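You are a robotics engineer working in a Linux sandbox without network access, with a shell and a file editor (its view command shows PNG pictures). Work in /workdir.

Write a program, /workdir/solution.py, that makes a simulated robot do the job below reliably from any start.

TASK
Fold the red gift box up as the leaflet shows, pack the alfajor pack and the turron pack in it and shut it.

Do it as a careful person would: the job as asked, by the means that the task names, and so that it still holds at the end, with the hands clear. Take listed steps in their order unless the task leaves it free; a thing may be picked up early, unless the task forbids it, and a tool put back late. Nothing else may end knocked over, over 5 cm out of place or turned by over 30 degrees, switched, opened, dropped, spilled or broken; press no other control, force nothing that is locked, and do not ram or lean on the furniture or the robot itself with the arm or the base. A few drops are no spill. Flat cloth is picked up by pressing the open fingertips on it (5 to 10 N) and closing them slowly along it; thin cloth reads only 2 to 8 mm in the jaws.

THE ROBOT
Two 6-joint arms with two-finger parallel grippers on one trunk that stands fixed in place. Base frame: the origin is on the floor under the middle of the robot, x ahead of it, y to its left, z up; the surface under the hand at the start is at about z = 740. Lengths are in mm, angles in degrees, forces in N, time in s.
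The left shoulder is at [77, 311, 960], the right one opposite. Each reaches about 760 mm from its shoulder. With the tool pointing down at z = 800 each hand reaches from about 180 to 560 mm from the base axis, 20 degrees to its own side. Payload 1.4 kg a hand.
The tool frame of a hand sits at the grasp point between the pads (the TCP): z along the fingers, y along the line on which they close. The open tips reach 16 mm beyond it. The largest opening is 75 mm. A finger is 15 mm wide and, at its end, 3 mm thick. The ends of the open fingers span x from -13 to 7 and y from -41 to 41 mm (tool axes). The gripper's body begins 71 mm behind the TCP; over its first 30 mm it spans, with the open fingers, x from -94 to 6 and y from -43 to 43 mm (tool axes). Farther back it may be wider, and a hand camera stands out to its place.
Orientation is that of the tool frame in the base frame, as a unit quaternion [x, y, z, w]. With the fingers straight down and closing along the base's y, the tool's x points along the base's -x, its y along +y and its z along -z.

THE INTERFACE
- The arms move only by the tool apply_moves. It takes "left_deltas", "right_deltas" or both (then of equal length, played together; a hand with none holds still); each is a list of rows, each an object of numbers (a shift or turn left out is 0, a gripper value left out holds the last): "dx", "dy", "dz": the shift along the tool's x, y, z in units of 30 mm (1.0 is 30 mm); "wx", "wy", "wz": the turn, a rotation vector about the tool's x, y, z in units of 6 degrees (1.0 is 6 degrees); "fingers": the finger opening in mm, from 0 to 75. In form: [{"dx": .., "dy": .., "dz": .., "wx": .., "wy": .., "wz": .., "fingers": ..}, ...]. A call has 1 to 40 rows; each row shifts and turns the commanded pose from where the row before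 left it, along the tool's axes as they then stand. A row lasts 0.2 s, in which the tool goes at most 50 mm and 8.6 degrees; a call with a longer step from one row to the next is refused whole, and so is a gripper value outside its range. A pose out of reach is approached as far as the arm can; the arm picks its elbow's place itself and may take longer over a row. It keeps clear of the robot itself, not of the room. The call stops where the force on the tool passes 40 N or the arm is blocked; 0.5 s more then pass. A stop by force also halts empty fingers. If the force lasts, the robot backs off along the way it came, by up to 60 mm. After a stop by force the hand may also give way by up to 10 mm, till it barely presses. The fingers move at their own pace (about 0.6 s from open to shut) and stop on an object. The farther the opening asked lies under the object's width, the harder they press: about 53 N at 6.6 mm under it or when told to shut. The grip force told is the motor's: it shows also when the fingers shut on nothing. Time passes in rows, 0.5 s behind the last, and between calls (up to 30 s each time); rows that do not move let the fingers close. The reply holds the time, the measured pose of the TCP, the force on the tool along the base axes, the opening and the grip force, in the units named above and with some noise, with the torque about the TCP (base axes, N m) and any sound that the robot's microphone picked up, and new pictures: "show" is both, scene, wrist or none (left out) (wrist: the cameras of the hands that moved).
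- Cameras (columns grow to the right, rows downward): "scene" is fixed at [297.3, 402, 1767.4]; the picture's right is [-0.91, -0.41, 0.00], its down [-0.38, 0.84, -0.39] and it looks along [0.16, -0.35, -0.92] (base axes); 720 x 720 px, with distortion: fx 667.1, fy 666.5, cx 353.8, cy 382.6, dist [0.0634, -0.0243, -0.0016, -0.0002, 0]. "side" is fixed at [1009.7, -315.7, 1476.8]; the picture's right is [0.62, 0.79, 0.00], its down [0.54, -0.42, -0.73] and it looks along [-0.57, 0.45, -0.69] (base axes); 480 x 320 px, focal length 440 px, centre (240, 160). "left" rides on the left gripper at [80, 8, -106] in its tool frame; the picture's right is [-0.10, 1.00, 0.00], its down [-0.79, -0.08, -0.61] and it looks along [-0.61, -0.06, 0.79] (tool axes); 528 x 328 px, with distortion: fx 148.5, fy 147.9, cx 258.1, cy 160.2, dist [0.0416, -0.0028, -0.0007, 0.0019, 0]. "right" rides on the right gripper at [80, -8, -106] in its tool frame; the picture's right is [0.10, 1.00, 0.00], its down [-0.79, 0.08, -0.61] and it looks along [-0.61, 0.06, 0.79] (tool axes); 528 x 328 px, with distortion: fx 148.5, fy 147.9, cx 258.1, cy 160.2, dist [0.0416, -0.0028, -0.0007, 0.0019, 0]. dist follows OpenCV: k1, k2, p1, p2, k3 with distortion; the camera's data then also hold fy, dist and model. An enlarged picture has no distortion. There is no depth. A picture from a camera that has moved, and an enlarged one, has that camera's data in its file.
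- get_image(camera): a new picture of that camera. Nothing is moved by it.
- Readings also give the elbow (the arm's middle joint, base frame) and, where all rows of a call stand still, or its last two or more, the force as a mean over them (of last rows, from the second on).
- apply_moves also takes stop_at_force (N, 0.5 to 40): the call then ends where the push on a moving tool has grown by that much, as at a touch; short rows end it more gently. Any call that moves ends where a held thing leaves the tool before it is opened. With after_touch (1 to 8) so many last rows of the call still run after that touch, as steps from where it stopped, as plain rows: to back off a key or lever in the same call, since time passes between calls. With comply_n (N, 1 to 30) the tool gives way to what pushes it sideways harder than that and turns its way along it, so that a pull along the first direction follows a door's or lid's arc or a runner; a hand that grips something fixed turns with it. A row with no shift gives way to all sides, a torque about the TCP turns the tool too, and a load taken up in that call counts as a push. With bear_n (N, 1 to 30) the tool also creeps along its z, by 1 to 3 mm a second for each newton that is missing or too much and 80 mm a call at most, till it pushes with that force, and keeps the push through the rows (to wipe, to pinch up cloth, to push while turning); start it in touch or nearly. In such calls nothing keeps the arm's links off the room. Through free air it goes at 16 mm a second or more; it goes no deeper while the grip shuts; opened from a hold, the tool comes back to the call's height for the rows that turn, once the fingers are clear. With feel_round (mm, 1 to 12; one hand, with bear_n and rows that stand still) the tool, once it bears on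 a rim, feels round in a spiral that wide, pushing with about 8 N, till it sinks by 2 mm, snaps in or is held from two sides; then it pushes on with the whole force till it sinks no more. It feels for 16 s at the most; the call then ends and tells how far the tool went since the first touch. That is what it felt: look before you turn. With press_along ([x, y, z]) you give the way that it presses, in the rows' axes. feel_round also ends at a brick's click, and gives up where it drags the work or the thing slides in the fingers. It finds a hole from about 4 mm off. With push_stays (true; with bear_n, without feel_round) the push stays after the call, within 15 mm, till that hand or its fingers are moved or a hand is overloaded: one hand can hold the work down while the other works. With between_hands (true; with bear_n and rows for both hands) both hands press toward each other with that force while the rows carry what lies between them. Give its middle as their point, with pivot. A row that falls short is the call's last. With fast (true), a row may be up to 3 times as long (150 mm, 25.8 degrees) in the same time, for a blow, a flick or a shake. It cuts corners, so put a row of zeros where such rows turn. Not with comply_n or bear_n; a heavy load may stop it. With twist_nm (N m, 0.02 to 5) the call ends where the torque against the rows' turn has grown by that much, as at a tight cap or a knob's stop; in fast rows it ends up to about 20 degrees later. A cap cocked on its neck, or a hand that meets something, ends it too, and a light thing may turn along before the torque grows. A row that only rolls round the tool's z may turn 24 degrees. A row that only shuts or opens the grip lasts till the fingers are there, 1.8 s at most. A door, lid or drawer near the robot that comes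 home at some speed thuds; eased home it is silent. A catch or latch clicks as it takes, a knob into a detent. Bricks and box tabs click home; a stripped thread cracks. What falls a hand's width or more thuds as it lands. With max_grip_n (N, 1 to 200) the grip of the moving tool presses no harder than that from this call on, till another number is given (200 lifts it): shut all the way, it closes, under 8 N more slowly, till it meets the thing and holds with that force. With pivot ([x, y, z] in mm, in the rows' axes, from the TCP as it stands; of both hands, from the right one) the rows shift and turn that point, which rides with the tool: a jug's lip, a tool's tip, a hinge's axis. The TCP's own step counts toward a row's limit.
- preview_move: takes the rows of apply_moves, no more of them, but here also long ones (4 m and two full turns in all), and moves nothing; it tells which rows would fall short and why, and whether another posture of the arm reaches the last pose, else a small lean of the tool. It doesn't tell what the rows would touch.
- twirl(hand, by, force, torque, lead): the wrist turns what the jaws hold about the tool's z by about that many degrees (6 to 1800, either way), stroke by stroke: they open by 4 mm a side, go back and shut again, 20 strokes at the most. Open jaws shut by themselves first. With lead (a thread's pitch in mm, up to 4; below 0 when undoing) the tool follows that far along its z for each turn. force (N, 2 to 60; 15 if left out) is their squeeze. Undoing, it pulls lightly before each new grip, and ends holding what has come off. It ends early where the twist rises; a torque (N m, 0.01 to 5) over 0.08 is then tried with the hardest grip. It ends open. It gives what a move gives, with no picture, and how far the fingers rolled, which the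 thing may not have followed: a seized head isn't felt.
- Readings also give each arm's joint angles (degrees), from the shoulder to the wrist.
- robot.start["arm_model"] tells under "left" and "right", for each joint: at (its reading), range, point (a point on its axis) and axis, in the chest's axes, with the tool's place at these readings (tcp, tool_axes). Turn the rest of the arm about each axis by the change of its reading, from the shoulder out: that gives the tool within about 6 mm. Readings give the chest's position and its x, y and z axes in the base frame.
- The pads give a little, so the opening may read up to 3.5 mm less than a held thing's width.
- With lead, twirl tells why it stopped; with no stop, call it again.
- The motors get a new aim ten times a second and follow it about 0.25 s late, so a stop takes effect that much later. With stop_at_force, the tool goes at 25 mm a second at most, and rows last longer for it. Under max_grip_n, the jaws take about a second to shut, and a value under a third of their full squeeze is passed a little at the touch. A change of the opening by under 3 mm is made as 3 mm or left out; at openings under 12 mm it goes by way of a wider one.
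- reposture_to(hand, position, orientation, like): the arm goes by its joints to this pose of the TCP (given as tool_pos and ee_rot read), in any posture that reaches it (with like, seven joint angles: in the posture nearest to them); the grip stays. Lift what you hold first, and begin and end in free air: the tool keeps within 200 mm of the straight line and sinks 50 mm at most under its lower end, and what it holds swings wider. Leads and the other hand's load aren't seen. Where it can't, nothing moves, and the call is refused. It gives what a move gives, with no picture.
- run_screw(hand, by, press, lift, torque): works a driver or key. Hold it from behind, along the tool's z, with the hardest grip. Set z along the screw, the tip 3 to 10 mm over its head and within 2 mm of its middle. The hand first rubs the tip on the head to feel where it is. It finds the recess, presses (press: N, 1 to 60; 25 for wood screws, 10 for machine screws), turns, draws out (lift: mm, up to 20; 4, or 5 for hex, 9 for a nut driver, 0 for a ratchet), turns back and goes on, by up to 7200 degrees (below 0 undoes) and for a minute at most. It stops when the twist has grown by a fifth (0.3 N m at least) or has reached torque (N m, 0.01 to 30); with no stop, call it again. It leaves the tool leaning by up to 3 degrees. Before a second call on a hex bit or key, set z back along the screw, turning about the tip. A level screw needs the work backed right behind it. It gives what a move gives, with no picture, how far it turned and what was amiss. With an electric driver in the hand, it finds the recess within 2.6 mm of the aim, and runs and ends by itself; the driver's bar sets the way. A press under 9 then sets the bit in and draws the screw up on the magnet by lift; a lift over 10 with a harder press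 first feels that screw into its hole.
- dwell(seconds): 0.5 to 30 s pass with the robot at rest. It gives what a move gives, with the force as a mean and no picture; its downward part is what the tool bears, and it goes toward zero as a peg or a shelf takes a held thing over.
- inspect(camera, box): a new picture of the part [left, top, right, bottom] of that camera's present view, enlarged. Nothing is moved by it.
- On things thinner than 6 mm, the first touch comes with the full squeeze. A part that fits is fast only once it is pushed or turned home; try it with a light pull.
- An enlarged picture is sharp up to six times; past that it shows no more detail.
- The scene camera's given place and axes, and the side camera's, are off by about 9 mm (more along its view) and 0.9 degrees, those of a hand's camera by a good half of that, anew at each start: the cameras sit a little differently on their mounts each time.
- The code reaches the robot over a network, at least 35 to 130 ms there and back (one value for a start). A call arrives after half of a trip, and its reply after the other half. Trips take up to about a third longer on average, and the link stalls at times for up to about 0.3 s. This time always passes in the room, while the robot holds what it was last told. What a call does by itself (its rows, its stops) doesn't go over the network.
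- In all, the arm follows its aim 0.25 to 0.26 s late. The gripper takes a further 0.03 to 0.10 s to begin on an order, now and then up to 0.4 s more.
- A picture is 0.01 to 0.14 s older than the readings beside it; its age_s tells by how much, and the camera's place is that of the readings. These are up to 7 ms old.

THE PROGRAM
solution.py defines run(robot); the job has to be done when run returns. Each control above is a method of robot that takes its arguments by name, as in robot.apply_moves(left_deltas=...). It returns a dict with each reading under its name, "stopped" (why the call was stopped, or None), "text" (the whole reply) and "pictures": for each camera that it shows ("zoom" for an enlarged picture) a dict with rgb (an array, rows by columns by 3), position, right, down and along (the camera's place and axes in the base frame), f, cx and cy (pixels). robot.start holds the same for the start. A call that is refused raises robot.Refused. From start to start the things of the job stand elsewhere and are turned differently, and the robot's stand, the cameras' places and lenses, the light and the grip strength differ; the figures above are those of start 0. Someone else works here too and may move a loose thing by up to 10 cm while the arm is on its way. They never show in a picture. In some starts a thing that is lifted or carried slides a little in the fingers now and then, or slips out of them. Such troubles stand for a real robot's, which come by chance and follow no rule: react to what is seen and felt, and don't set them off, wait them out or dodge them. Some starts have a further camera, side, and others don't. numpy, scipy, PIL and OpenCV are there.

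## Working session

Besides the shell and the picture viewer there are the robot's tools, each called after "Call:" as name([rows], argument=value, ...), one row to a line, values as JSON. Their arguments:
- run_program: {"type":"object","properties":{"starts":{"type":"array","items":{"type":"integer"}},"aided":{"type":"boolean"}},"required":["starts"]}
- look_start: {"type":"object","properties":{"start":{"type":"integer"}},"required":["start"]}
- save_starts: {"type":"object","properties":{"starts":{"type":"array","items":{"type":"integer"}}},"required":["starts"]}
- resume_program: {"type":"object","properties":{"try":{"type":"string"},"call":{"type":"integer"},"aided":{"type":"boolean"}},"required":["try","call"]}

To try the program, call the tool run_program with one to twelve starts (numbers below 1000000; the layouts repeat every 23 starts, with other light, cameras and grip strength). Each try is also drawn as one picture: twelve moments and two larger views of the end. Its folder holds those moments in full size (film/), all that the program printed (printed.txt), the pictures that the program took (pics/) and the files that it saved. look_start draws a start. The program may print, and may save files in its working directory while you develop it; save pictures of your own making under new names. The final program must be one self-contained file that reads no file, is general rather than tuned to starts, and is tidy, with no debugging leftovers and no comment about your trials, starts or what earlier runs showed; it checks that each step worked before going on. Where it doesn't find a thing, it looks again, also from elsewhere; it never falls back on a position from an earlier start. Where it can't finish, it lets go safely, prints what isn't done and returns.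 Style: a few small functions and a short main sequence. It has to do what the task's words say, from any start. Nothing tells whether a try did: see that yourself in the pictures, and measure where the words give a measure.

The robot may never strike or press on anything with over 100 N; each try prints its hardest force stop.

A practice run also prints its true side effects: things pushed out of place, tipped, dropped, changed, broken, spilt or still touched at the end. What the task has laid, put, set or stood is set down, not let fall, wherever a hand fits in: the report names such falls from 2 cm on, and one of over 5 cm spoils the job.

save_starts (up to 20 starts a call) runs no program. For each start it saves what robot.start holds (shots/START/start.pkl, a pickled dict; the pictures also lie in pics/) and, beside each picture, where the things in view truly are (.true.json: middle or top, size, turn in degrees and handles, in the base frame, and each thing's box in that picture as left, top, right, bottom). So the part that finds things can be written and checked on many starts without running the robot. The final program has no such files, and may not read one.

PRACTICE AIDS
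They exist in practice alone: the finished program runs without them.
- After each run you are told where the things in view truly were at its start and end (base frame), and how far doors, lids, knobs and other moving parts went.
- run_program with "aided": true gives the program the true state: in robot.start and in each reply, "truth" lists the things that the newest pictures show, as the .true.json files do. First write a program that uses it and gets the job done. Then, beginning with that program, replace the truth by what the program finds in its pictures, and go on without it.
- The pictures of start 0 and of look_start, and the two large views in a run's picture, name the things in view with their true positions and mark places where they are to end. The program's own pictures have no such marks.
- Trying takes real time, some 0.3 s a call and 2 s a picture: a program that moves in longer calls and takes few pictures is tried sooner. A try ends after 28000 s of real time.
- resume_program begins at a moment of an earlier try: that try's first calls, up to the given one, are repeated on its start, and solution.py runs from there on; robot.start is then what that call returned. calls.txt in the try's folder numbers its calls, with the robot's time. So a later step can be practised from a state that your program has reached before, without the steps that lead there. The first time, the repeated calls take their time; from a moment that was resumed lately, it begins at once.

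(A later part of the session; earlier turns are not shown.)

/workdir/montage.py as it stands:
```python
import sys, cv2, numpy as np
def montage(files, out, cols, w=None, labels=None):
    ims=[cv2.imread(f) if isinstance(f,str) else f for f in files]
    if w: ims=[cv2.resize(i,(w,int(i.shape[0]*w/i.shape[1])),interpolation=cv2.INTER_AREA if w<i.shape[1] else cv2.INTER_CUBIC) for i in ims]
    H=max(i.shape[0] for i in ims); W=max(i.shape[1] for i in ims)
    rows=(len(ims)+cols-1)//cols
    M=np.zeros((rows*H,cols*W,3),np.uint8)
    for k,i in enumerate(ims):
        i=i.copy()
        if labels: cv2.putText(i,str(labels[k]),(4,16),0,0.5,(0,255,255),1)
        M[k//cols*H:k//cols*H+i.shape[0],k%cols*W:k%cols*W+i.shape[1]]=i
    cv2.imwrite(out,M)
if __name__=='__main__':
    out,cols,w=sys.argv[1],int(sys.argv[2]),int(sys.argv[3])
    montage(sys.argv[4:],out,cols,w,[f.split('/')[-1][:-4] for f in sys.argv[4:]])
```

Call:
run_program(starts=[6], aided=true)

```text
start 6: the program ran to its end; ended at 1 s after 8 calls; force stops 0; side effects: none; picture: runs/003_start6/film.png
truly, at the start (base frame, mm): red gift box middle [442.0, 113.0, 741.0], turned -122.0 degrees; alfajor pack middle [537.0, -306.0, 758.0], turned 93.0 degrees; red gift box inside top [445.0, 111.0, 743.0], turned -122.0 degrees; turron pack middle [447.0, -311.0, 758.0], turned 93.0 degrees; red gift box left front ear middle [427.0, 260.0, 741.0], turned to -0.0 degrees (shut 90.0, open 0.0); sweets board middle [492.0, -308.0, 744.0], turned 93.0 degrees; red gift box front wall middle [365.0, 161.0, 741.0], turned to 0.0 degrees (shut 90.0, open 0.0); red gift box left inner wall middle [546.0, 281.0, 741.0], turned to 0.0 degrees (shut 90.0, open 0.0); red gift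 box left wall top middle [528.0, 251.0, 741.0], turned to 0.0 degrees (shut 90.0, open 0.0); red gift box left outer wall middle [509.0, 220.0, 741.0], turned to -0.0 degrees (shut 90.0, open 0.0)
truly, at the end (base frame, mm): red gift box middle [442.0, 113.0, 741.0], turned -122.0 degrees; alfajor pack middle [537.0, -306.0, 758.0], turned 93.0 degrees; red gift box inside top [445.0, 111.0, 743.0], turned -122.0 degrees; turron pack middle [447.0, -311.0, 758.0], turned 93.0 degrees; red gift box left front ear middle [427.0, 260.0, 741.0], turned to -0.0 degrees (shut 90.0, open 0.0); sweets board middle [492.0, -308.0, 744.0], turned 93.0 degrees; red gift box front wall middle [365.0, 161.0, 741.0], turned to 0.0 degrees (shut 90.0, open 0.0); red gift box left inner wall middle [546.0, 281.0, 741.0], turned to 0.0 degrees (shut 90.0, open 0.0); red gift box left wall top middle [528.0, 251.0, 741.0], turned to 0.0 degrees (shut 90.0, open 0.0); red gift box left outer wall middle [509.0, 220.0, 741.0], turned to -0.0 degrees (shut 90.0, open 0.0)
truly, parts that move: red gift box left front ear turns from 90 (shut) to 0 (open) degrees: -0 at the start, -0 to -0 on the way, -0 at the end; red gift box front wall turns from 90 (shut) to 0 (open) degrees: 0 at the start, 0 to 0 on the way, 0 at the end; red gift box left inner wall turns from 90 (shut) to 0 (open) degrees: 0 at the start, 0 to 0 on the way, 0 at the end; red gift box left wall top turns from 90 (shut) to 0 (open) degrees: 0 at the start, 0 to 0 on the way, 0 at the end; red gift box left outer wall turns from 90 (shut) to 0 (open) degrees: -0 at the start, -0 to -0 on the way, -0 at the end
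now': 0.0, 'shut_open': [90.0, 0.0]}, {'name': 'red gift box left inner wall', 'centre': [546.0, 281.0, 741.0], 'handles': [[559.0, 301.0, 741.0]], 'moves': 'turns', 'axis': [0.85, -0.53, 0.0], 'pivot': [529.0, 253.0, 741.0], 'now': 0.0, 'shut_open': [90.0, 0.0]}, {'name': 'red gift box left wall top', 'centre': [528.0, 251.0, 741.0], 'moves': 'turns', 'axis': [0.85, -0.53, 0.0], 'pivot': [526.0, 248.0, 741.0], 'now': 0.0, 'shut_open': [90.0, 0.0]}, {'name': 'red gift box left outer wall', 'centre': [509.0, 220.0, 741.0], 'moves': 'turns', 'axis': [0.85, -0.53, 0.0], 'pivot': [491.0, 192.0, 741.0], 'now': -0.0, 'shut_open': [90.0, 0.0]}]
{'position': array([ 105.2,  -14.9, 2195. ]), 'right': array([ 0.2392, -0.971 ,  0.    ]), 'down': array([-0.936 , -0.2306, -0.2659]), 'along': array([ 0.2582,  0.0636, -0.964 ]), 'f': 2250.1, 'cx': 158.8, 'cy': 872.2, 'age_s': 0.033, 'rgb': (720, 720, 3)}
{'position': array([ 105.2,  -14.9, 2195. ]), 'right': array([ 0.2392, -0.971 ,  0.    ]), 'down': array([-0.936 , -0.2306, -0.2659]), 'along': array([ 0.2582,  0.0636, -0.964 ]), 'f': 5449.0, 'cx': 382.6, 'cy': 2052.2, 'age_s': 0.032, 'rgb': (720, 720, 3)}
{'position': array([ 105.2,  -14.9, 2195. ]), 'right': array([ 0.2392, -0.971 ,  0.    ]), 'down': array([-0.936 , -0.2306, -0.2659]), 'along': array([ 0.2582,  0.0636, -0.964 ]), 'f': 5445.2, 'cx': -156.6, 'cy': 1990.8, 'age_s': 0.022, 'rgb': (720, 720, 3)}
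{'position': array([ 105.2,  -14.9, 2195. ]), 'right': array([ 0.2392, -0.971 ,  0.    ]), 'down': array([-0.936 , -0.2306, -0.2659]), 'along': array([ 0.2582,  0.0636, -0.964 ]), 'f': 5449.0, 'cx': -635.4, 'cy': 1871.6, 'age_s': 0.045, 'rgb': (720, 720, 3)}
{'position': array([ 105.2,  -14.9, 2195. ]), 'right': array([ 0.2392, -0.971 ,  0.    ]), 'down': array([-0.936 , -0.2306, -0.2659]), 'along': array([ 0.2582,  0.0636, -0.964 ]), 'f': 5433.6, 'cx': 442.6, 'cy': 1632.8, 'age_s': 0.045, 'rgb': (720, 720, 3)}
{'position': array([ 105.2,  -14.9, 2195. ]), 'right': array([ 0.2392, -0.971 ,  0.    ]), 'down': array([-0.936 , -0.2306, -0.2659]), 'along': array([ 0.2582,  0.0636, -0.964 ]), 'f': 5437.4, 'cx': -97.3, 'cy': 1514.2, 'age_s': 0.045, 'rgb': (720, 720, 3)}
{'position': array([ 105.2,  -14.9, 2195. ]), 'right': array([ 0.2392, -0.971 ,  0.    ]), 'down': array([-0.936 , -0.2306, -0.2659]), 'along': array([ 0.2582,  0.0636, -0.964 ]), 'f': 5433.6, 'cx': -276.9, 'cy': 1274.8, 'age_s': 0.025, 'rgb': (720, 720, 3)}
2.40 times; it has an f, cx and cy of its own
```

```bash
cd /workdir; ls runs/*/ runs/*/pics; head -c 1500 runs/003_start6/printed.txt; cat runs/003_start6/calls.txt; cd runs/003_start6/pics; python3 ../../../montage.py ../../../v/a.png 3 600 00[2-7]*zoom*.png
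```

```text
runs/003_start6/:
calls.txt
film
film.png
pics
printed.txt
solution.py

runs/003_start6/pics:
000_left.json
000_left.png
000_right.json
000_right.png
000_scene.json
000_scene.png
000_side.json
000_side.png
001_zoom.json
001_zoom.png
002_zoom.json
002_zoom.png
003_zoom.json
003_zoom.png
004_zoom.json
004_zoom.png
005_zoom.json
005_zoom.png
006_zoom.json
006_zoom.png
007_zoom.json
007_zoom.png
008_zoom.json
008_zoom.png
['Refused', 'start']
[{'name': 'red gift box', 'centre': [442.0, 113.0, 741.0], 'size': [186.0, 118.0, 3.0], 'yaw': -122.0, 'tilt': 0, 'foot_top_z': [740.0, 743.0]}, {'name': 'alfajor pack', 'centre': [537.0, -306.0, 758.0], 'size': [105.0, 48.0, 20.0], 'yaw': 93.0, 'tilt': 0, 'foot_top_z': [748.0, 768.0]}, {'name': 'red gift box inside', 'top': [445.0, 111.0, 743.0], 'size': [142.0, 91.0], 'yaw': -122.0}, {'name': 'turron pack', 'centre': [447.0, -311.0, 758.0], 'size': [105.0, 48.0, 20.0], 'yaw': 93.0, 'tilt': 0, 'foot_top_z': [748.0, 768.0]}, {'name': 'red gift box left front ear', 'centre': [427.0, 260.0, 741.0], 'handles': [[441.0, 275.0, 741.0]], 'moves': 'turns', 'axis': [0.85, -0.53, 0.0], 'pivot': [411.0, 238.0, 741.0], 'now': -0.0, 'shut_open': [90.0, 0.0]}, {'name': 'sweets board', 'centre': [492.0, -308.0, 744.0], 'size': [140.0, 190.0, 8.0], 'yaw': 93.0, 'tilt': 0, 'foot_top_z': [740.0, 748.0]}, {'name': 'red gift box front wall', 'centre': [365.0, 161.0, 741.0], 'moves': 'turns', 'axis': [0.53, 0.85, 0.0], 'pivot': [392.0, 144.0, 741.0], 'now': 0.0, 'shut_open': [90.0, 0.0]}, {'name': 'red gift box left inner wall', 'centre': [546.0, 281.0, 741.0], 'handles': [[559.0, 301.0, 741.0]], 'moves': 'turns', 'axis': [0.85, -0.53, 0.0], 'pivot': [529.0, 253.0, 741.0], 'now': 0.0, 'shut_open': [90.0, 0.0]}, {'name': 'red gift box left wall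 top', 'centre': [528.0, 251.0, 741.0], 'moves': 'turns', 'axis': [0.85, -0.53, 0.0], 'pivot': [526.0, 248.0, 741.0], 'now': 0.0, 'shu1 0.1 s inspect
2 0.2 s inspect
3 0.3 s inspect
4 0.3 s inspect
5 0.5 s inspect
6 0.6 s inspect
7 0.6 s inspect
8 0.7 s inspect
```

View /workdir/v/a.png

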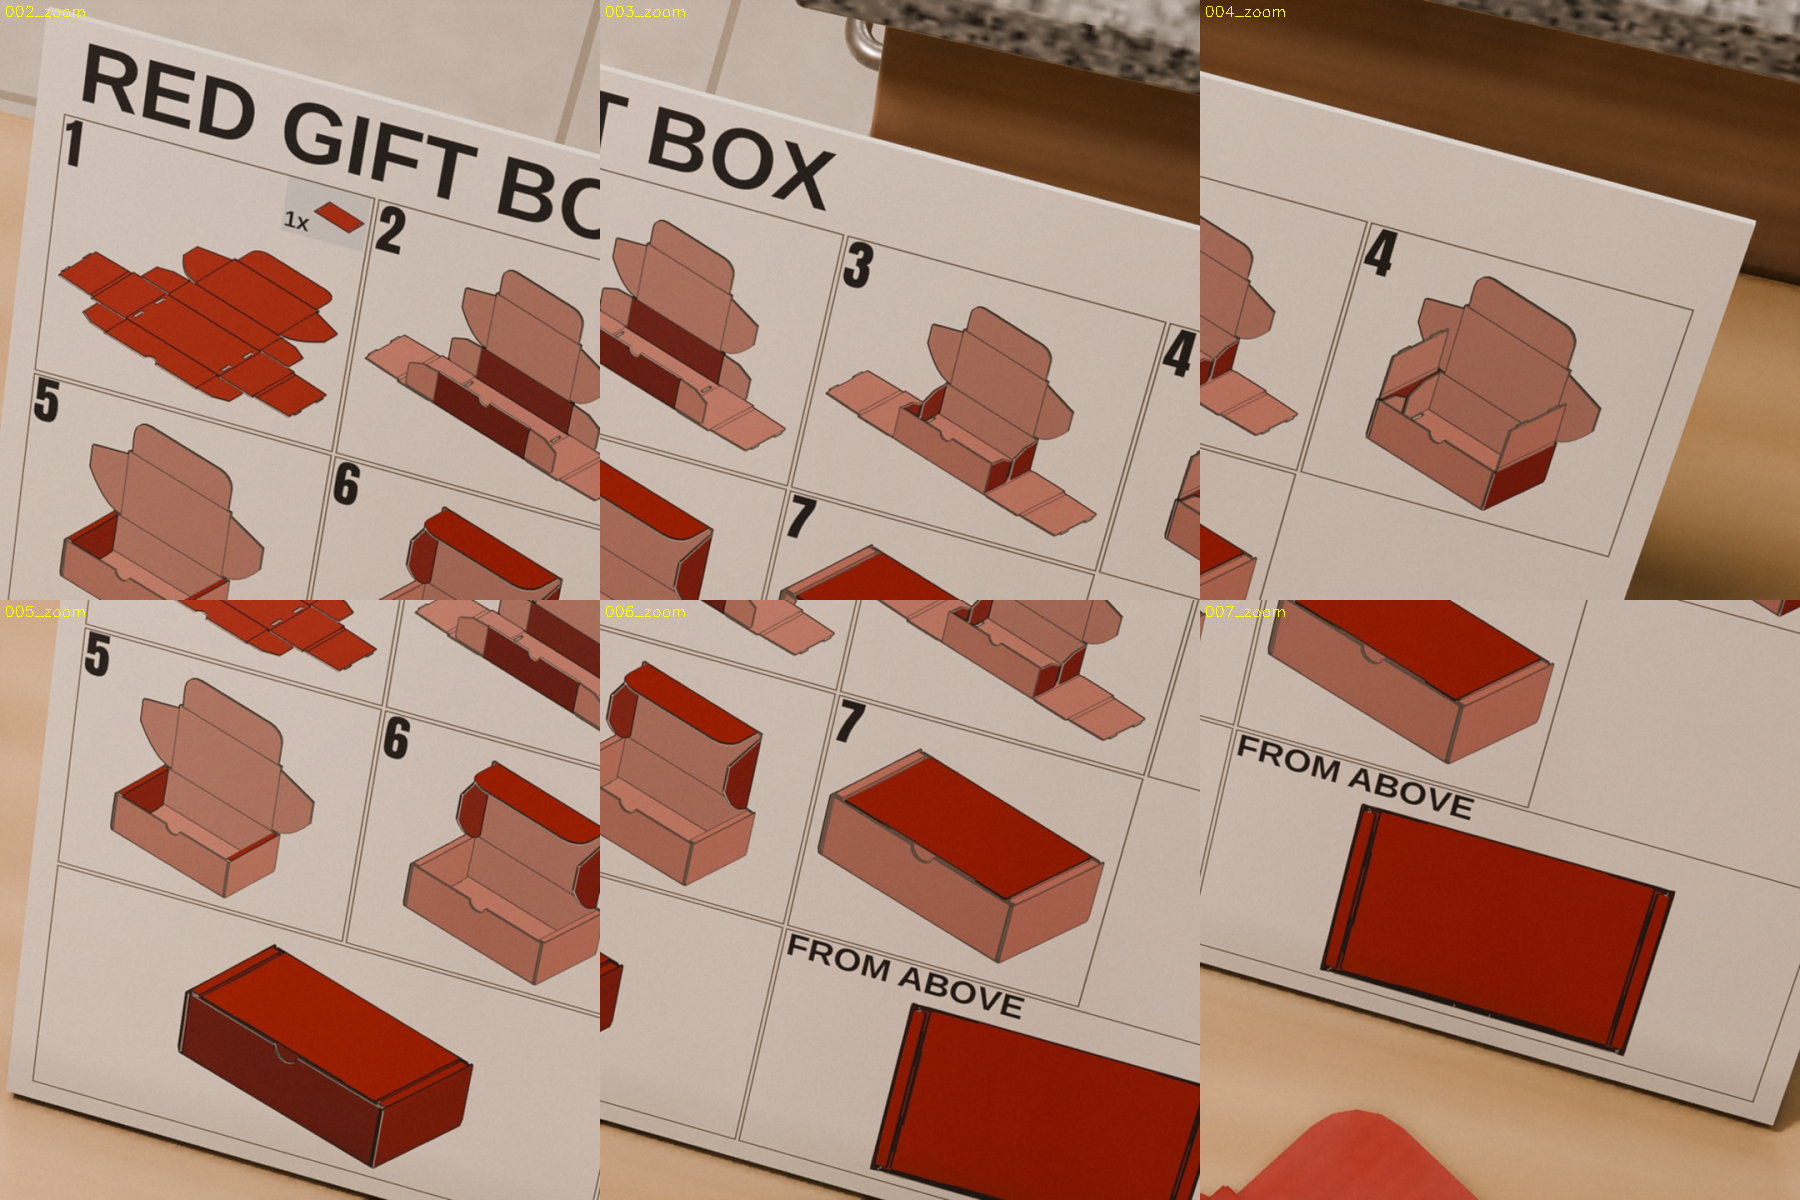

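View /workdir/runs/003_start6/pics/008_zoom.png

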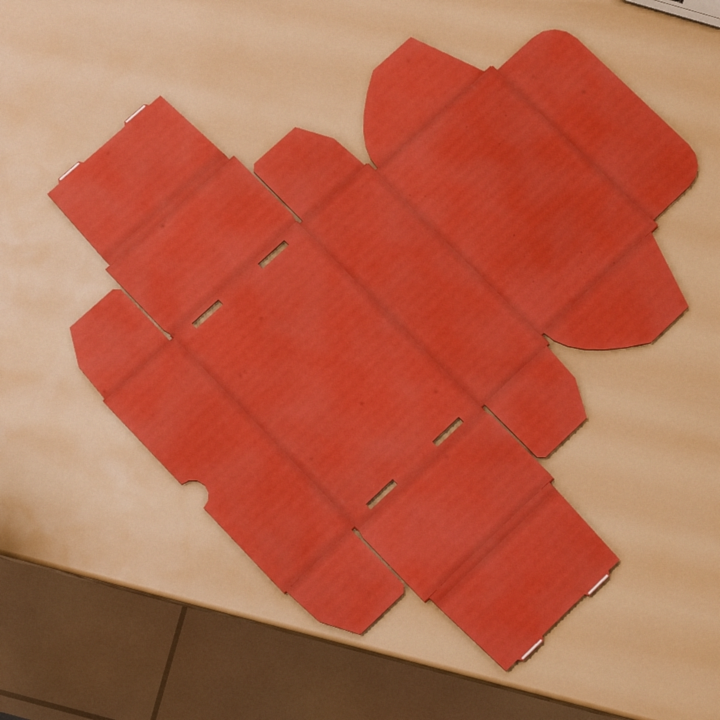

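```bash
cd /workdir; python3 - <<'E'
import json,glob,numpy as np,collections
D=collections.defaultdict(list)
for i in range(23):
    T={}
    for f in glob.glob(f'/workdir/shots/{i}/pics/*.true.json'):
        for t in json.load(open(f))['things']: T[t['name']]=t
    b=T['red gift box']; c=np.array(b['centre']); a=np.radians(b['yaw'])
    R=np.array([[np.cos(a),np.sin(a),0],[-np.sin(a),np.cos(a),0],[0,0,1]])
    for n,t in T.items():
        if 'pivot' in t:
            D[n].append(np.r_[R@(t['centre']-c),R@(t['pivot']-c),R@t['axis'], R@(t['handles'][0]-c) if 'handles' in t else [0,0,0]])
np.set_printoptions(precision=1,suppress=True,linewidth=200)
for n in D: print(n,len(D[n]),np.mean(D[n],0))
E
```

```text
red gift box tuck flap 6 [ -0.9 267.8   0.   -0.9 238.9   0.    1.    0.    0.   -1.1 288.8   0. ]
red gift box left front ear 19 [-116.3  -90.1    0.   -89.9  -92.1    0.     0.     1.     0.  -136.9  -86.2    0. ]
red gift box front wall 18 [  0.1 -91.2   0.    0.  -59.1   0.   -1.    0.    0.    0.    0.    0. ]
red gift box left lid wing 12 [-106.5  182.     0.   -82.2  179.9    0.    -0.     1.     0.  -130.5  193.9    0. ]
red gift box lid 12 [ -0.3 181.6   0.   -0.3 124.2   0.    1.    0.    0.    0.    0.    0. ]
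red gift box left inner wall 17 [-197.2    0.1    0.  -165.1    0.2    0.     0.     1.     0.  -221.3    0.     0. ]
red gift box left wall top 20 [-161.8    0.1    0.  -158.3    0.1    0.     0.     1.     0.     0.     0.     0. ]
red gift box left outer wall 21 [-126.1    0.2    0.   -93.3    0.1    0.     0.     1.     0.     0.     0.     0. ]
red gift box right lid wing 8 [105.3 182.5   0.   81.4 180.3   0.    0.   -1.    0.  129.4 194.6   0. ]
red gift box right front ear 15 [116.3 -90.1   0.   90.  -92.2   0.   -0.   -1.    0.  136.9 -86.2   0. ]
red gift box left back ear 22 [-116.2   90.2    0.   -89.9   92.3    0.     0.     1.     0.  -136.9   86.3    0. ]
red gift box back wall 20 [ 0.  91.8  0.  -0.  59.   0.   1.   0.   0.   0.   0.   0. ]
red gift box right back ear 14 [116.2  90.3   0.   90.   92.1   0.   -0.   -1.    0.  136.9  86.2   0. ]
red gift box right outer wall 16 [125.9   0.    0.   93.2   0.1   0.   -0.   -1.    0.    0.    0.    0. ]
red gift box right wall top 12 [161.9   0.1   0.  158.4   0.2   0.   -0.   -1.    0.    0.    0.    0. ]
red gift box right inner wall 10 [197.2   0.    0.  165.2   0.1   0.   -0.   -1.    0.  221.5   0.2   0. ]
```

```bash
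cd /workdir; cat > solution.py <<'E'
import numpy as np
def run(robot):
    for box in ([170,320,480,630],[170,320,300,450],[270,320,400,450],[350,370,480,500],[180,420,310,550],[270,420,400,550],[200,500,330,630]):
        r=robot.inspect(camera='scene',box=box)
    r=robot.inspect(camera='side',box=[130,110,370,270])
    r=robot.inspect(camera='side',box=[145,120,225,180])
    r=robot.inspect(camera='side',box=[260,200,350,270])
    r=robot.inspect(camera='left',box=[160,120,360,328])
    r=robot.inspect(camera='scene',box=[400,30,620,250])
    r=robot.inspect(camera='scene',box=[340,220,470,350])
E
```

```text
(no output)
```

Call:
run_program(starts=[0], aided=true)

```text
start 0: the program ran to its end; ended at 1 s after 13 calls; force stops 0; side effects: none; picture: runs/004_start0/film.png
truly, at the start (base frame, mm): red gift box middle [480.0, 84.0, 741.0], turned 8.0 degrees; alfajor pack middle [490.0, -194.0, 758.0], turned 90.0 degrees; red gift box inside top [479.0, 88.0, 743.0], turned 8.0 degrees; turron pack middle [400.0, -194.0, 758.0], turned 90.0 degrees; sweets board middle [445.0, -194.0, 744.0], turned 90.0 degrees; red gift box tuck flap middle [443.0, 349.0, 741.0], turned to -0.0 degrees (shut 90.0, open 0.0); red gift box left front ear middle [377.0, -21.0, 741.0], turned to -0.0 degrees (shut 90.0, open 0.0); red gift box front wall middle [493.0, -6.0, 741.0], turned to 0.0 degrees (shut 90.0, open 0.0); red gift box left lid wing middle [350.0, 250.0, 741.0], turned to 0.0 degrees (shut 90.0, open 0.0); red gift box lid middle [455.0, 264.0, 741.0], turned to -0.0 degrees (shut 90.0, open 0.0); red gift box left inner wall middle [285.0, 57.0, 741.0], turned to 0.0 degrees (shut 90.0, open 0.0); red gift box left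 wall top middle [320.0, 62.0, 741.0], turned to 0.0 degrees (shut 90.0, open 0.0); red gift box left outer wall middle [355.0, 67.0, 741.0], turned to -0.0 degrees (shut 90.0, open 0.0); red gift box right lid wing middle [560.0, 279.0, 741.0], turned to 0.0 degrees (shut 90.0, open 0.0); red gift box right front ear middle [608.0, 11.0, 741.0], turned to -0.0 degrees (shut 90.0, open 0.0); red gift box left back ear middle [353.0, 158.0, 741.0], turned to 0.0 degrees (shut 90.0, open 0.0)
truly, at the end (base frame, mm): red gift box middle [480.0, 84.0, 741.0], turned 8.0 degrees; alfajor pack middle [490.0, -194.0, 758.0], turned 90.0 degrees; red gift box inside top [479.0, 88.0, 743.0], turned 8.0 degrees; turron pack middle [400.0, -194.0, 758.0], turned 90.0 degrees; sweets board middle [445.0, -194.0, 744.0], turned 90.0 degrees; red gift box tuck flap middle [443.0, 349.0, 741.0], turned to -0.0 degrees (shut 90.0, open 0.0); red gift box left front ear middle [377.0, -21.0, 741.0], turned to -0.0 degrees (shut 90.0, open 0.0); red gift box front wall middle [493.0, -6.0, 741.0], turned to 0.0 degrees (shut 90.0, open 0.0); red gift box left lid wing middle [350.0, 250.0, 741.0], turned to 0.0 degrees (shut 90.0, open 0.0); red gift box lid middle [455.0, 264.0, 741.0], turned to -0.0 degrees (shut 90.0, open 0.0); red gift box left inner wall middle [285.0, 57.0, 741.0], turned to 0.0 degrees (shut 90.0, open 0.0); red gift box left wall top middle [320.0, 62.0, 741.0], turned to 0.0 degrees (shut 90.0, open 0.0); red gift box left outer wall middle [355.0, 67.0, 741.0], turned to -0.0 degrees (shut 90.0, open 0.0); red gift box right lid wing middle [560.0, 279.0, 741.0], turned to 0.0 degrees (shut 90.0, open 0.0); red gift box right front ear middle [608.0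, 11.0, 741.0], turned to -0.0 degrees (shut 90.0, open 0.0); red gift box left back ear middle [353.0, 158.0, 741.0], turned to 0.0 degrees (shut 90.0, open 0.0)
truly, parts that move: red gift box tuck flap turns from 90 (shut) to 0 (open) degrees: -0 at the start, -0 to -0 on the way, -0 at the end; red gift box left front ear turns from 90 (shut) to 0 (open) degrees: -0 at the start, -0 to -0 on the way, -0 at the end; red gift box front wall turns from 90 (shut) to 0 (open) degrees: 0 at the start, 0 to 0 on the way, 0 at the end; red gift box left lid wing turns from 90 (shut) to 0 (open) degrees: 0 at the start, 0 to 0 on the way, 0 at the end; red gift box lid turns from 90 (shut) to 0 (open) degrees: -0 at the start, -0 to -0 on the way, -0 at the end; red gift box left inner wall turns from 90 (shut) to 0 (open) degrees: 0 at the start, 0 to 0 on the way, 0 at the end; red gift box left wall top turns from 90 (shut) to 0 (open) degrees: 0 at the start, 0 to 0 on the way, 0 at the end; red gift box left outer wall turns from 90 (shut) to 0 (open) degrees: -0 at the start, -0 to -0 on the way, -0 at the end
```

```bash
cd /workdir; cat > util.py <<'E'
import json, numpy as np, cv2
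def load(p):
    c=json.load(open(p+'.json')); c={k:(np.array(v) if isinstance(v,list) else v) for k,v in c.items()}
    c['rgb']=cv2.imread(p+'.png')[:,:,::-1].copy(); return c
def proj(c,P):
    d=np.asarray(P,float)-c['position']; z=d@c['along']; x=d@c['right']/z; y=d@c['down']/z
    if 'dist' in c:
        k1,k2,p1,p2,k3=c['dist']; r2=x*x+y*y; s=1+k1*r2+k2*r2*r2+k3*r2**3
        x,y=x*s+2*p1*x*y+p2*(r2+2*x*x), y*s+p1*(r2+2*y*y)+2*p2*x*y
    return np.stack([c['cx']+c['f']*x,c['cy']+c.get('fy',c['f'])*y],-1)
def rect(c,o,yaw,x0,x1,y0,y1,s,z=743):
    X,Y=np.meshgrid(np.arange(x0,x1,1/s),np.arange(y1,y0,-1/s)); a=np.radians(yaw)
    P=np.stack([o[0]+X*np.cos(a)-Y*np.sin(a),o[1]+X*np.sin(a)+Y*np.cos(a),X*0+z],-1)
    uv=proj(c,P).astype(np.float32)
    return cv2.remap(c['rgb'],uv[...,0],uv[...,1],cv2.INTER_CUBIC)
E
python3 - <<'E'
from util import *
out=None
for i in range(1,8):
    c=load(f'runs/004_start0/pics/{i:03d}_zoom'); im=rect(c,(480,84),8,-260,260,-150,330,3)
    if out is None: out=im
    else:
        m=cv2.erode((im.sum(2)>0).astype(np.uint8),np.ones((9,9)))>0; out[m]=im[m]
out=out[:,:,::-1].copy()
for x in range(-250,260,50):
    cv2.line(out,((x+260)*3,0),((x+260)*3,20),(0,0,0)); cv2.putText(out,str(x),((x+260)*3,30),0,.4,(0,0,0))
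for y in range(-100,330,50):
    cv2.line(out,(0,(330-y)*3),(20,(330-y)*3),(0,0,0)); cv2.putText(out,str(y),(20,(330-y)*3),0,.4,(0,0,0))
cv2.imwrite('v/a.png',out)
E
cd runs/004_start0/pics; python3 ../../../montage.py ../../../v/b.png 3 600 008*zoom.png 009*zoom.png 01*zoom.png
```

```text
(no output)
```

View /workdir/v/a.png

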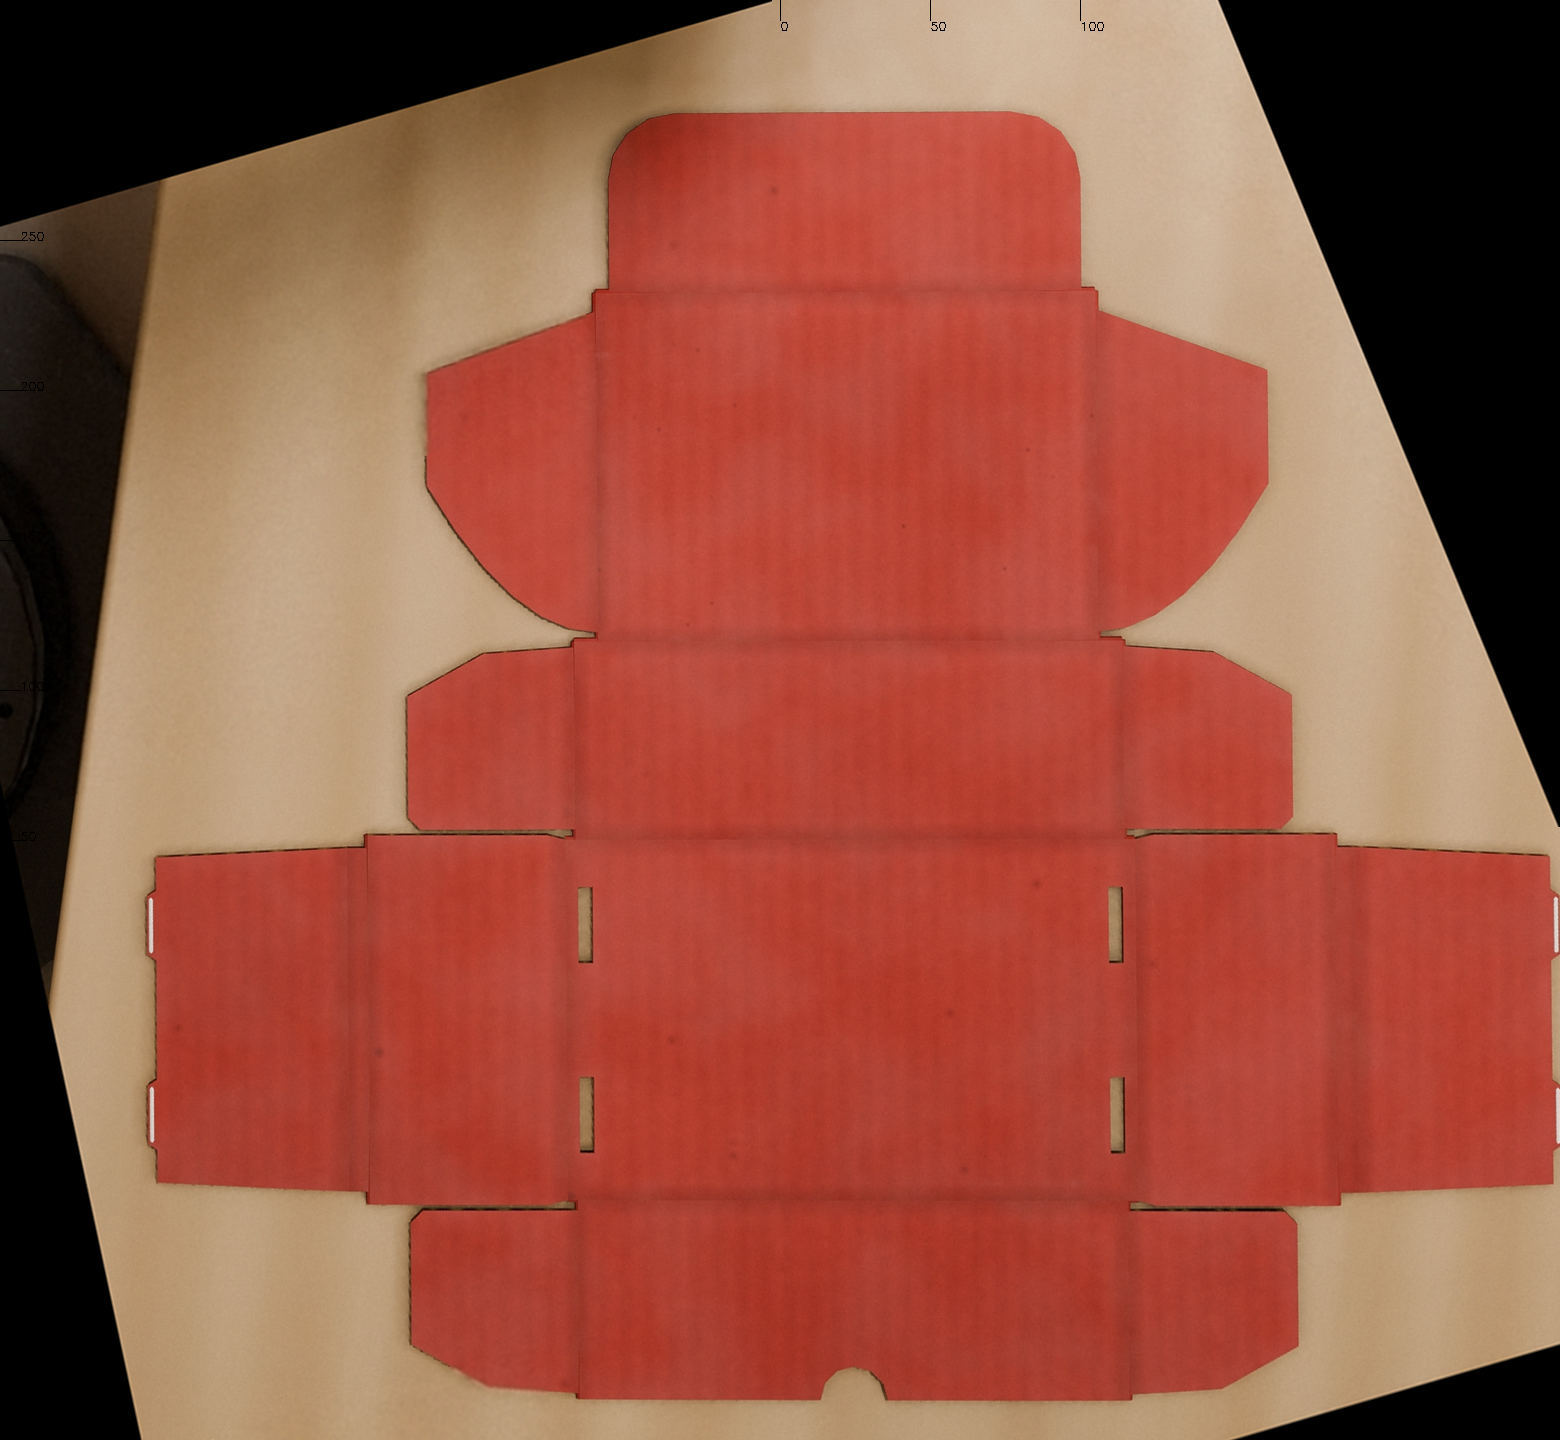

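View /workdir/v/b.png

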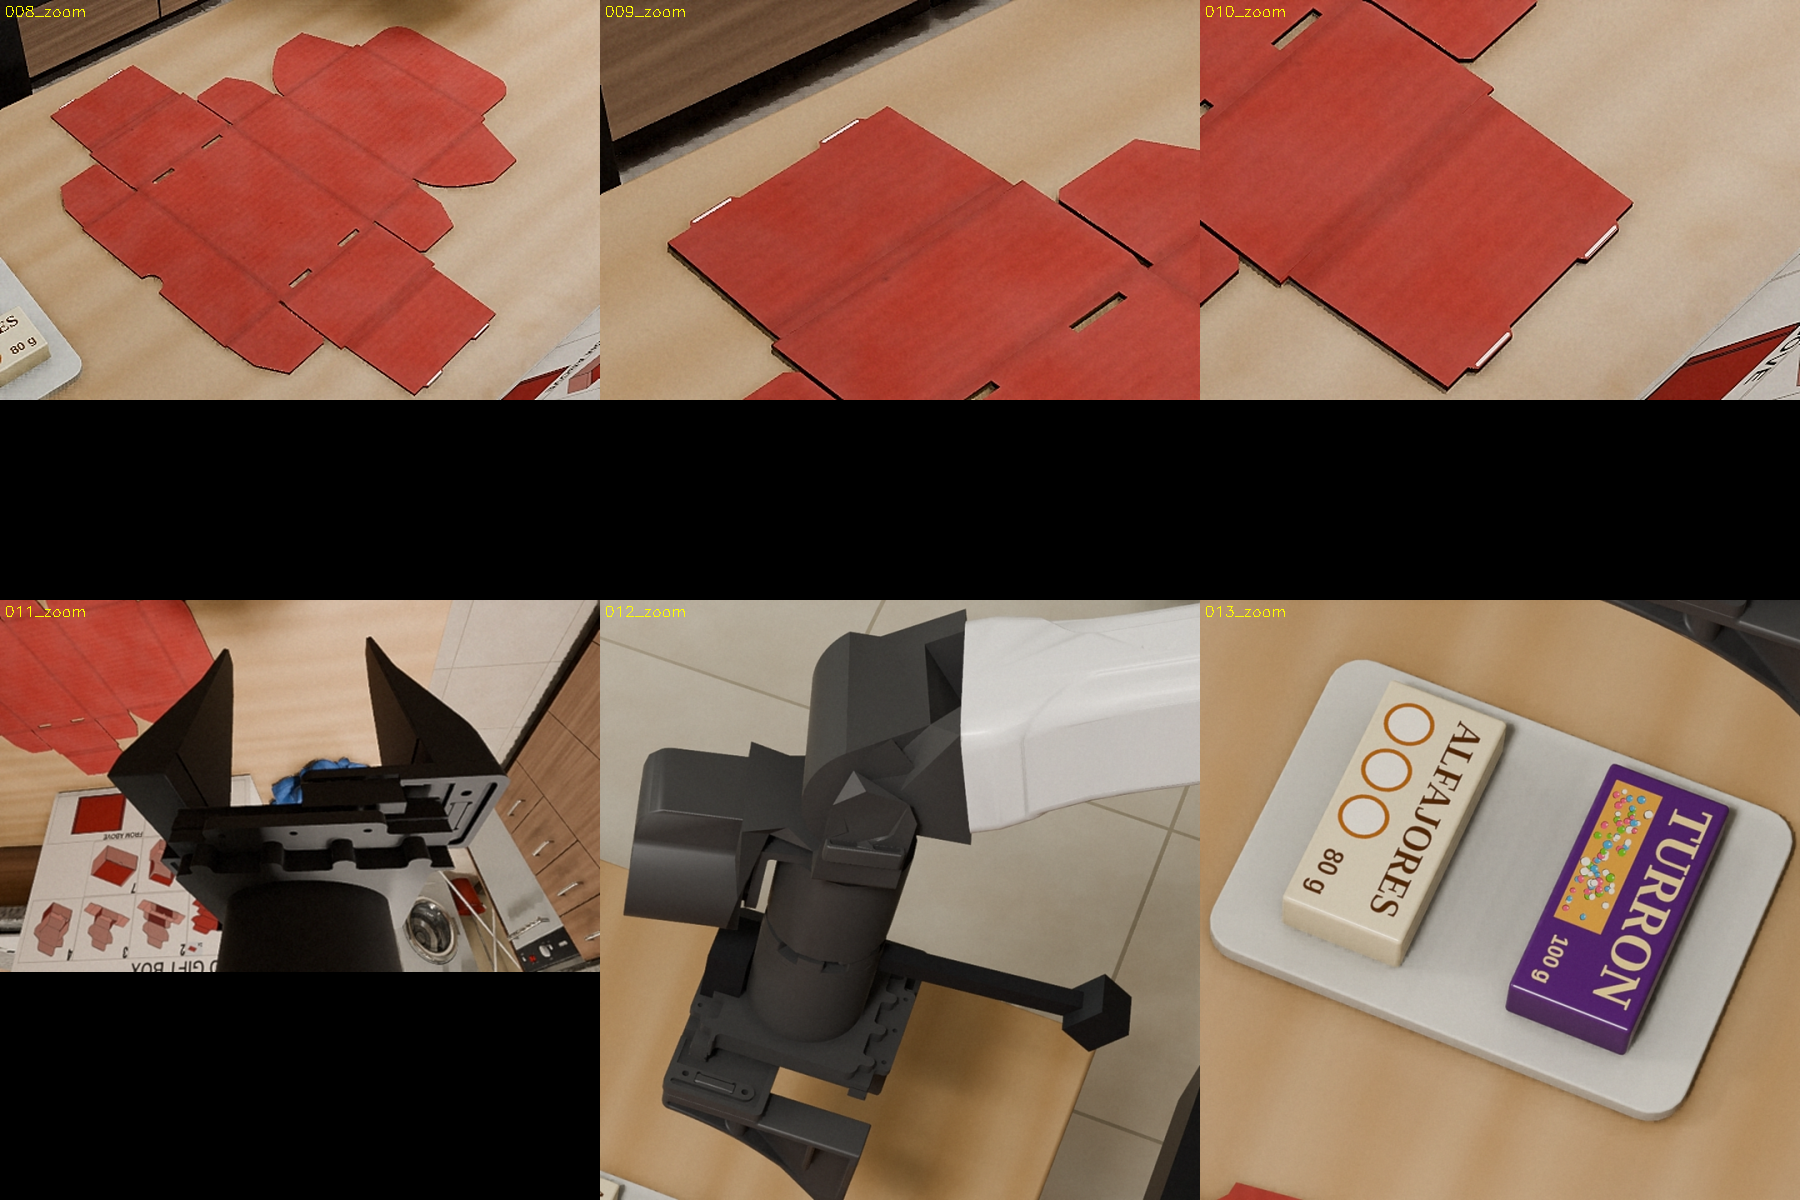

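```bash
cd /workdir
cat > solution.py <<'E'
import numpy as np
from scipy.spatial.transform import Rotation as Rot
np.set_printoptions(precision=1,suppress=True,linewidth=200)
def proj(c,P):
    d=np.asarray(P,float)-c['position']; z=d@c['along']
    return np.array([c['cx']+c['f']*(d@c['right'])/z,c['cy']+c['f']*(d@c['down'])/z])
def run(robot):
    def show(r,tag):
        print(tag,r['clock'],r['right_tool_pos'],Rot.from_quat(r['right_ee_rot']).as_rotvec(degrees=True),r['right_contact_force'],r['right_gripper_width'],r['stopped'])
    show(robot.start,'start')
    for i in range(2):
        r=robot.apply_moves(right_deltas=[{}]*3); show(r,'zero')
    print(r['text'])
    for k in ('dx','dy','dz'):
        for s in (1,-1,.1,.1,.1,-.1,-.1,-.1):
            r=robot.apply_moves(right_deltas=[{k:s}]); show(r,f'{k} {s}')
    print(robot.preview_move(right_deltas=[{'dz':1},{'dx':-30}]))
    S=robot.start['pictures']
    def zoom(r,cam,h):
        p=np.array(r['right_tool_pos'])+Rot.from_quat(r['right_ee_rot']).apply([-30,0,-50])
        u,v=proj(S[cam],p); robot.inspect(camera=cam,box=[int(u-h),int(v-h),int(u+h),int(v+h)])
    # tool x toward camera, tool y toward camera
    c=S['scene']['position']; p=np.array([420,-50,950.]); d=c-p; d/=np.linalg.norm(d)
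    z=np.array([1,0,0.]); z-=d*(d@z); z/=np.linalg.norm(z)
    for nm,R in (('x',np.c_[d,np.cross(z,d),z]),('-x',np.c_[-d,np.cross(z,-d),z]),('y',np.c_[np.cross(d,z),d,z]),('-y',np.c_[np.cross(-d,z),-d,z])):
        try:
            r=robot.reposture_to(hand='right',position=list(p+[100,0,0]),orientation=list(Rot.from_matrix(R).as_quat()))
        except robot.Refused as e:
            print(nm,e); continue
        show(r,nm); print(r['right_joint angles'])
        zoom(r,'scene',85)
        r=robot.apply_moves(right_deltas=[{'fingers':0}]); show(r,'shut')
        zoom(r,'scene',85)
        r=robot.apply_moves(right_deltas=[{'fingers':75}])
E
```

```text
(no output)
```

Call:
run_program(starts=[0])

```text
start 0: the program ran to its end; ended at 30 s after 39 calls; force stops 0; side effects: none; picture: runs/005_start0/film.png
truly, at the start (base frame, mm): red gift box middle [480.0, 84.0, 741.0], turned 8.0 degrees; alfajor pack middle [490.0, -194.0, 758.0], turned 90.0 degrees; red gift box inside top [479.0, 88.0, 743.0], turned 8.0 degrees; turron pack middle [400.0, -194.0, 758.0], turned 90.0 degrees; sweets board middle [445.0, -194.0, 744.0], turned 90.0 degrees; red gift box tuck flap middle [443.0, 349.0, 741.0], turned to -0.0 degrees (shut 90.0, open 0.0); red gift box left front ear middle [377.0, -21.0, 741.0], turned to -0.0 degrees (shut 90.0, open 0.0); red gift box front wall middle [493.0, -6.0, 741.0], turned to 0.0 degrees (shut 90.0, open 0.0); red gift box left lid wing middle [350.0, 250.0, 741.0], turned to 0.0 degrees (shut 90.0, open 0.0); red gift box lid middle [455.0, 264.0, 741.0], turned to -0.0 degrees (shut 90.0, open 0.0); red gift box left inner wall middle [285.0, 57.0, 741.0], turned to 0.0 degrees (shut 90.0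, open 0.0); red gift box left wall top middle [320.0, 62.0, 741.0], turned to 0.0 degrees (shut 90.0, open 0.0); red gift box left outer wall middle [355.0, 67.0, 741.0], turned to -0.0 degrees (shut 90.0, open 0.0); red gift box right lid wing middle [560.0, 279.0, 741.0], turned to 0.0 degrees (shut 90.0, open 0.0); red gift box right front ear middle [608.0, 11.0, 741.0], turned to -0.0 degrees (shut 90.0, open 0.0); red gift box left back ear middle [353.0, 158.0, 741.0], turned to 0.0 degrees (shut 90.0, open 0.0)
truly, at the end (base frame, mm): red gift box middle [480.0, 84.0, 741.0], turned 8.0 degrees; alfajor pack middle [490.0, -194.0, 758.0], turned 90.0 degrees; red gift box inside top [479.0, 88.0, 743.0], turned 8.0 degrees; turron pack middle [400.0, -194.0, 758.0], turned 90.0 degrees; red gift box front wall middle [493.0, -6.0, 741.0], turned to 0.0 degrees (shut 90.0, open 0.0); red gift box right front ear middle [608.0, 11.0, 741.0], turned to -0.0 degrees (shut 90.0, open 0.0); red gift box left front ear middle [377.0, -21.0, 741.0], turned to -0.0 degrees (shut 90.0, open 0.0); sweets board middle [445.0, -194.0, 744.0], turned 90.0 degrees; red gift box right outer wall middle [605.0, 102.0, 741.0], turned to -0.0 degrees (shut 90.0, open 0.0); red gift box tuck flap middle [443.0, 349.0, 741.0], turned to -0.0 degrees (shut 90.0, open 0.0); red gift box right wall top middle [640.0, 107.0, 741.0], turned to 0.0 degrees (shut 90.0, open 0.0); red gift box left outer wall middle [355.0, 67.0, 741.0], turned to -0.0 degrees (shut 90.0, open 0.0); red gift box right inner wall middle [675.0, 111.0, 741.0], turned to 0.0 degrees (shut 90.0, open 0.0); red gift box left wall top middle [320.0, 62.0, 741.0], turned to 0.0 degrees (shut 90.0, open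 0.0); red gift box back wall middle [467.0, 175.0, 741.0], turned to -0.0 degrees (shut 90.0, open 0.0); red gift box right back ear middle [583.0, 190.0, 741.0], turned to 0.0 degrees (shut 90.0, open 0.0)
truly, parts that move: red gift box tuck flap turns from 90 (shut) to 0 (open) degrees: -0 at the start, -0 to -0 on the way, -0 at the end; red gift box left front ear turns from 90 (shut) to 0 (open) degrees: -0 at the start, -0 to -0 on the way, -0 at the end; red gift box front wall turns from 90 (shut) to 0 (open) degrees: 0 at the start, 0 to 0 on the way, 0 at the end; red gift box left lid wing turns from 90 (shut) to 0 (open) degrees: 0 at the start, 0 to 0 on the way, 0 at the end; red gift box lid turns from 90 (shut) to 0 (open) degrees: -0 at the start, -0 to -0 on the way, -0 at the end; red gift box left inner wall turns from 90 (shut) to 0 (open) degrees: 0 at the start, 0 to 0 on the way, 0 at the end; red gift box left wall top turns from 90 (shut) to 0 (open) degrees: 0 at the start, 0 to 0 on the way, 0 at the end; red gift box left outer wall turns from 90 (shut) to 0 (open) degrees: -0 at the start, -0 to -0 on the way, -0 at the end
-207.7, 953.8] [   0.4 -180.    -0.4] [1.0, 0.1, -0.5] 75.0 None
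dx -0.1 7.0 [329.5, -207.5, 954.0] [ -0.2 179.9   0.5] [-1.2, 0.6, -0.8] 75.0 None
dx -0.1 7.8 [332.7, -206.9, 954.0] [ -0.2 179.8   0.5] [0.0, -0.3, 0.3] 75.0 None
dx -0.1 8.6 [336.1, -206.7, 954.1] [  0.  179.8   0.5] [-1.0, -0.3, 0.1] 75.0 None
dy 1 9.3 [335.5, -177.2, 954.1] [ -0.4 179.8   0.5] [-0.8, 0.0, -0.6] 75.0 None
dy -1 10.1 [335.5, -206.5, 953.8] [  0.  180.    0.4] [1.8, 0.1, -0.2] 75.0 None
dy 0.1 10.9 [335.5, -204.4, 954.1] [   0.4 -180.    -0.4] [-0.5, 0.1, -0.6] 75.0 None
dy 0.1 11.6 [335.6, -201.9, 954.0] [ -0.4 179.9   0.5] [-1.0, -0.3, 0.6] 75.0 None
dy 0.1 12.4 [336.0, -198.2, 954.0] [ -0.4 179.9   0.5] [0.0, -0.4, -0.2] 75.0 None
dy -0.1 13.2 [335.9, -200.6, 953.8] [  0.  179.9   0.5] [0.7, 0.1, -0.7] 75.0 None
dy -0.1 14.0 [336.2, -203.3, 953.6] [  0.  180.    0.4] [0.3, 0.4, 0.4] 75.0 None
dy -0.1 14.8 [336.0, -206.3, 953.7] [  0.  180.    0.4] [0.5, 0.4, 1.8] 75.0 None
dz 1 15.5 [335.4, -206.6, 925.3] [  0.  179.8   0.5] [-0.4, 0.5, 0.8] 75.0 None
dz -1 16.3 [335.3, -206.9, 953.9] [  0.  180.    0.4] [-0.2, 0.0, -0.8] 75.0 None
dz 0.1 17.1 [335.4, -206.4, 951.5] [ -0.2 179.9   0.4] [-0.1, 0.3, 0.3] 75.0 None
dz 0.1 17.9 [335.7, -207.2, 948.9] [  0.  179.9   0.4] [0.0, 0.3, 0.7] 75.0 None
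dz 0.1 18.6 [335.4, -207.1, 945.3] [  0.  179.9   0.4] [0.3, 0.2, -0.4] 75.0 None
dz -0.1 19.4 [335.5, -207.4, 947.4] [  0.  180.    0.4] [-0.6, 0.1, -0.4] 75.0 None
dz -0.1 20.2 [335.7, -207.0, 949.7] [   0.2 -180.    -0.4] [-0.9, 0.9, -0.3] 75.0 None
dz -0.1 21.0 [335.9, -206.8, 952.7] [ -0.2 179.9   0.4] [0.3, 0.4, -1.7] 75.0 None
{'stopped': None, 'text': 'right hand would fall short: row 2 (row 2: joint 4 at its end (1 is at the shoulder); short by 746.0 mm and 0.0 degrees; no clear posture reaches the last pose from here)', 'right hand would fall short': 'row 2 (row 2: joint 4 at its end (1 is at the shoulder); short by 746.0 mm and 0.0 degrees; no clear posture reaches the last pose from here)', 'pictures': {}}
x it found no way there; nothing moved
-x 22.8 [520.2, -48.8, 951.0] [-23.9  80.8 -20.6] [0.5, 1.0, -1.0] 75.0 None
[42.1, 36.8, 0.0, 123.6, -78.4, 128.0, -34.0]
shut 24.1 [520.1, -49.9, 950.2] [-23.8  80.5 -20.6] [-0.5, 0.5, -0.2] 0.0 None
y 26.9 [520.0, -50.1, 949.5] [41.8 76.8 51.8] [1.0, -0.8, -1.0] 75.0 None
[34.3, 36.6, 0.0, 132.2, -86.2, 120.6, 56.8]
shut 28.5 [519.8, -50.0, 950.2] [41.8 76.6 51.9] [0.3, 0.3, 0.7] 0.0 None
-y it found no way there; nothing moved
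```

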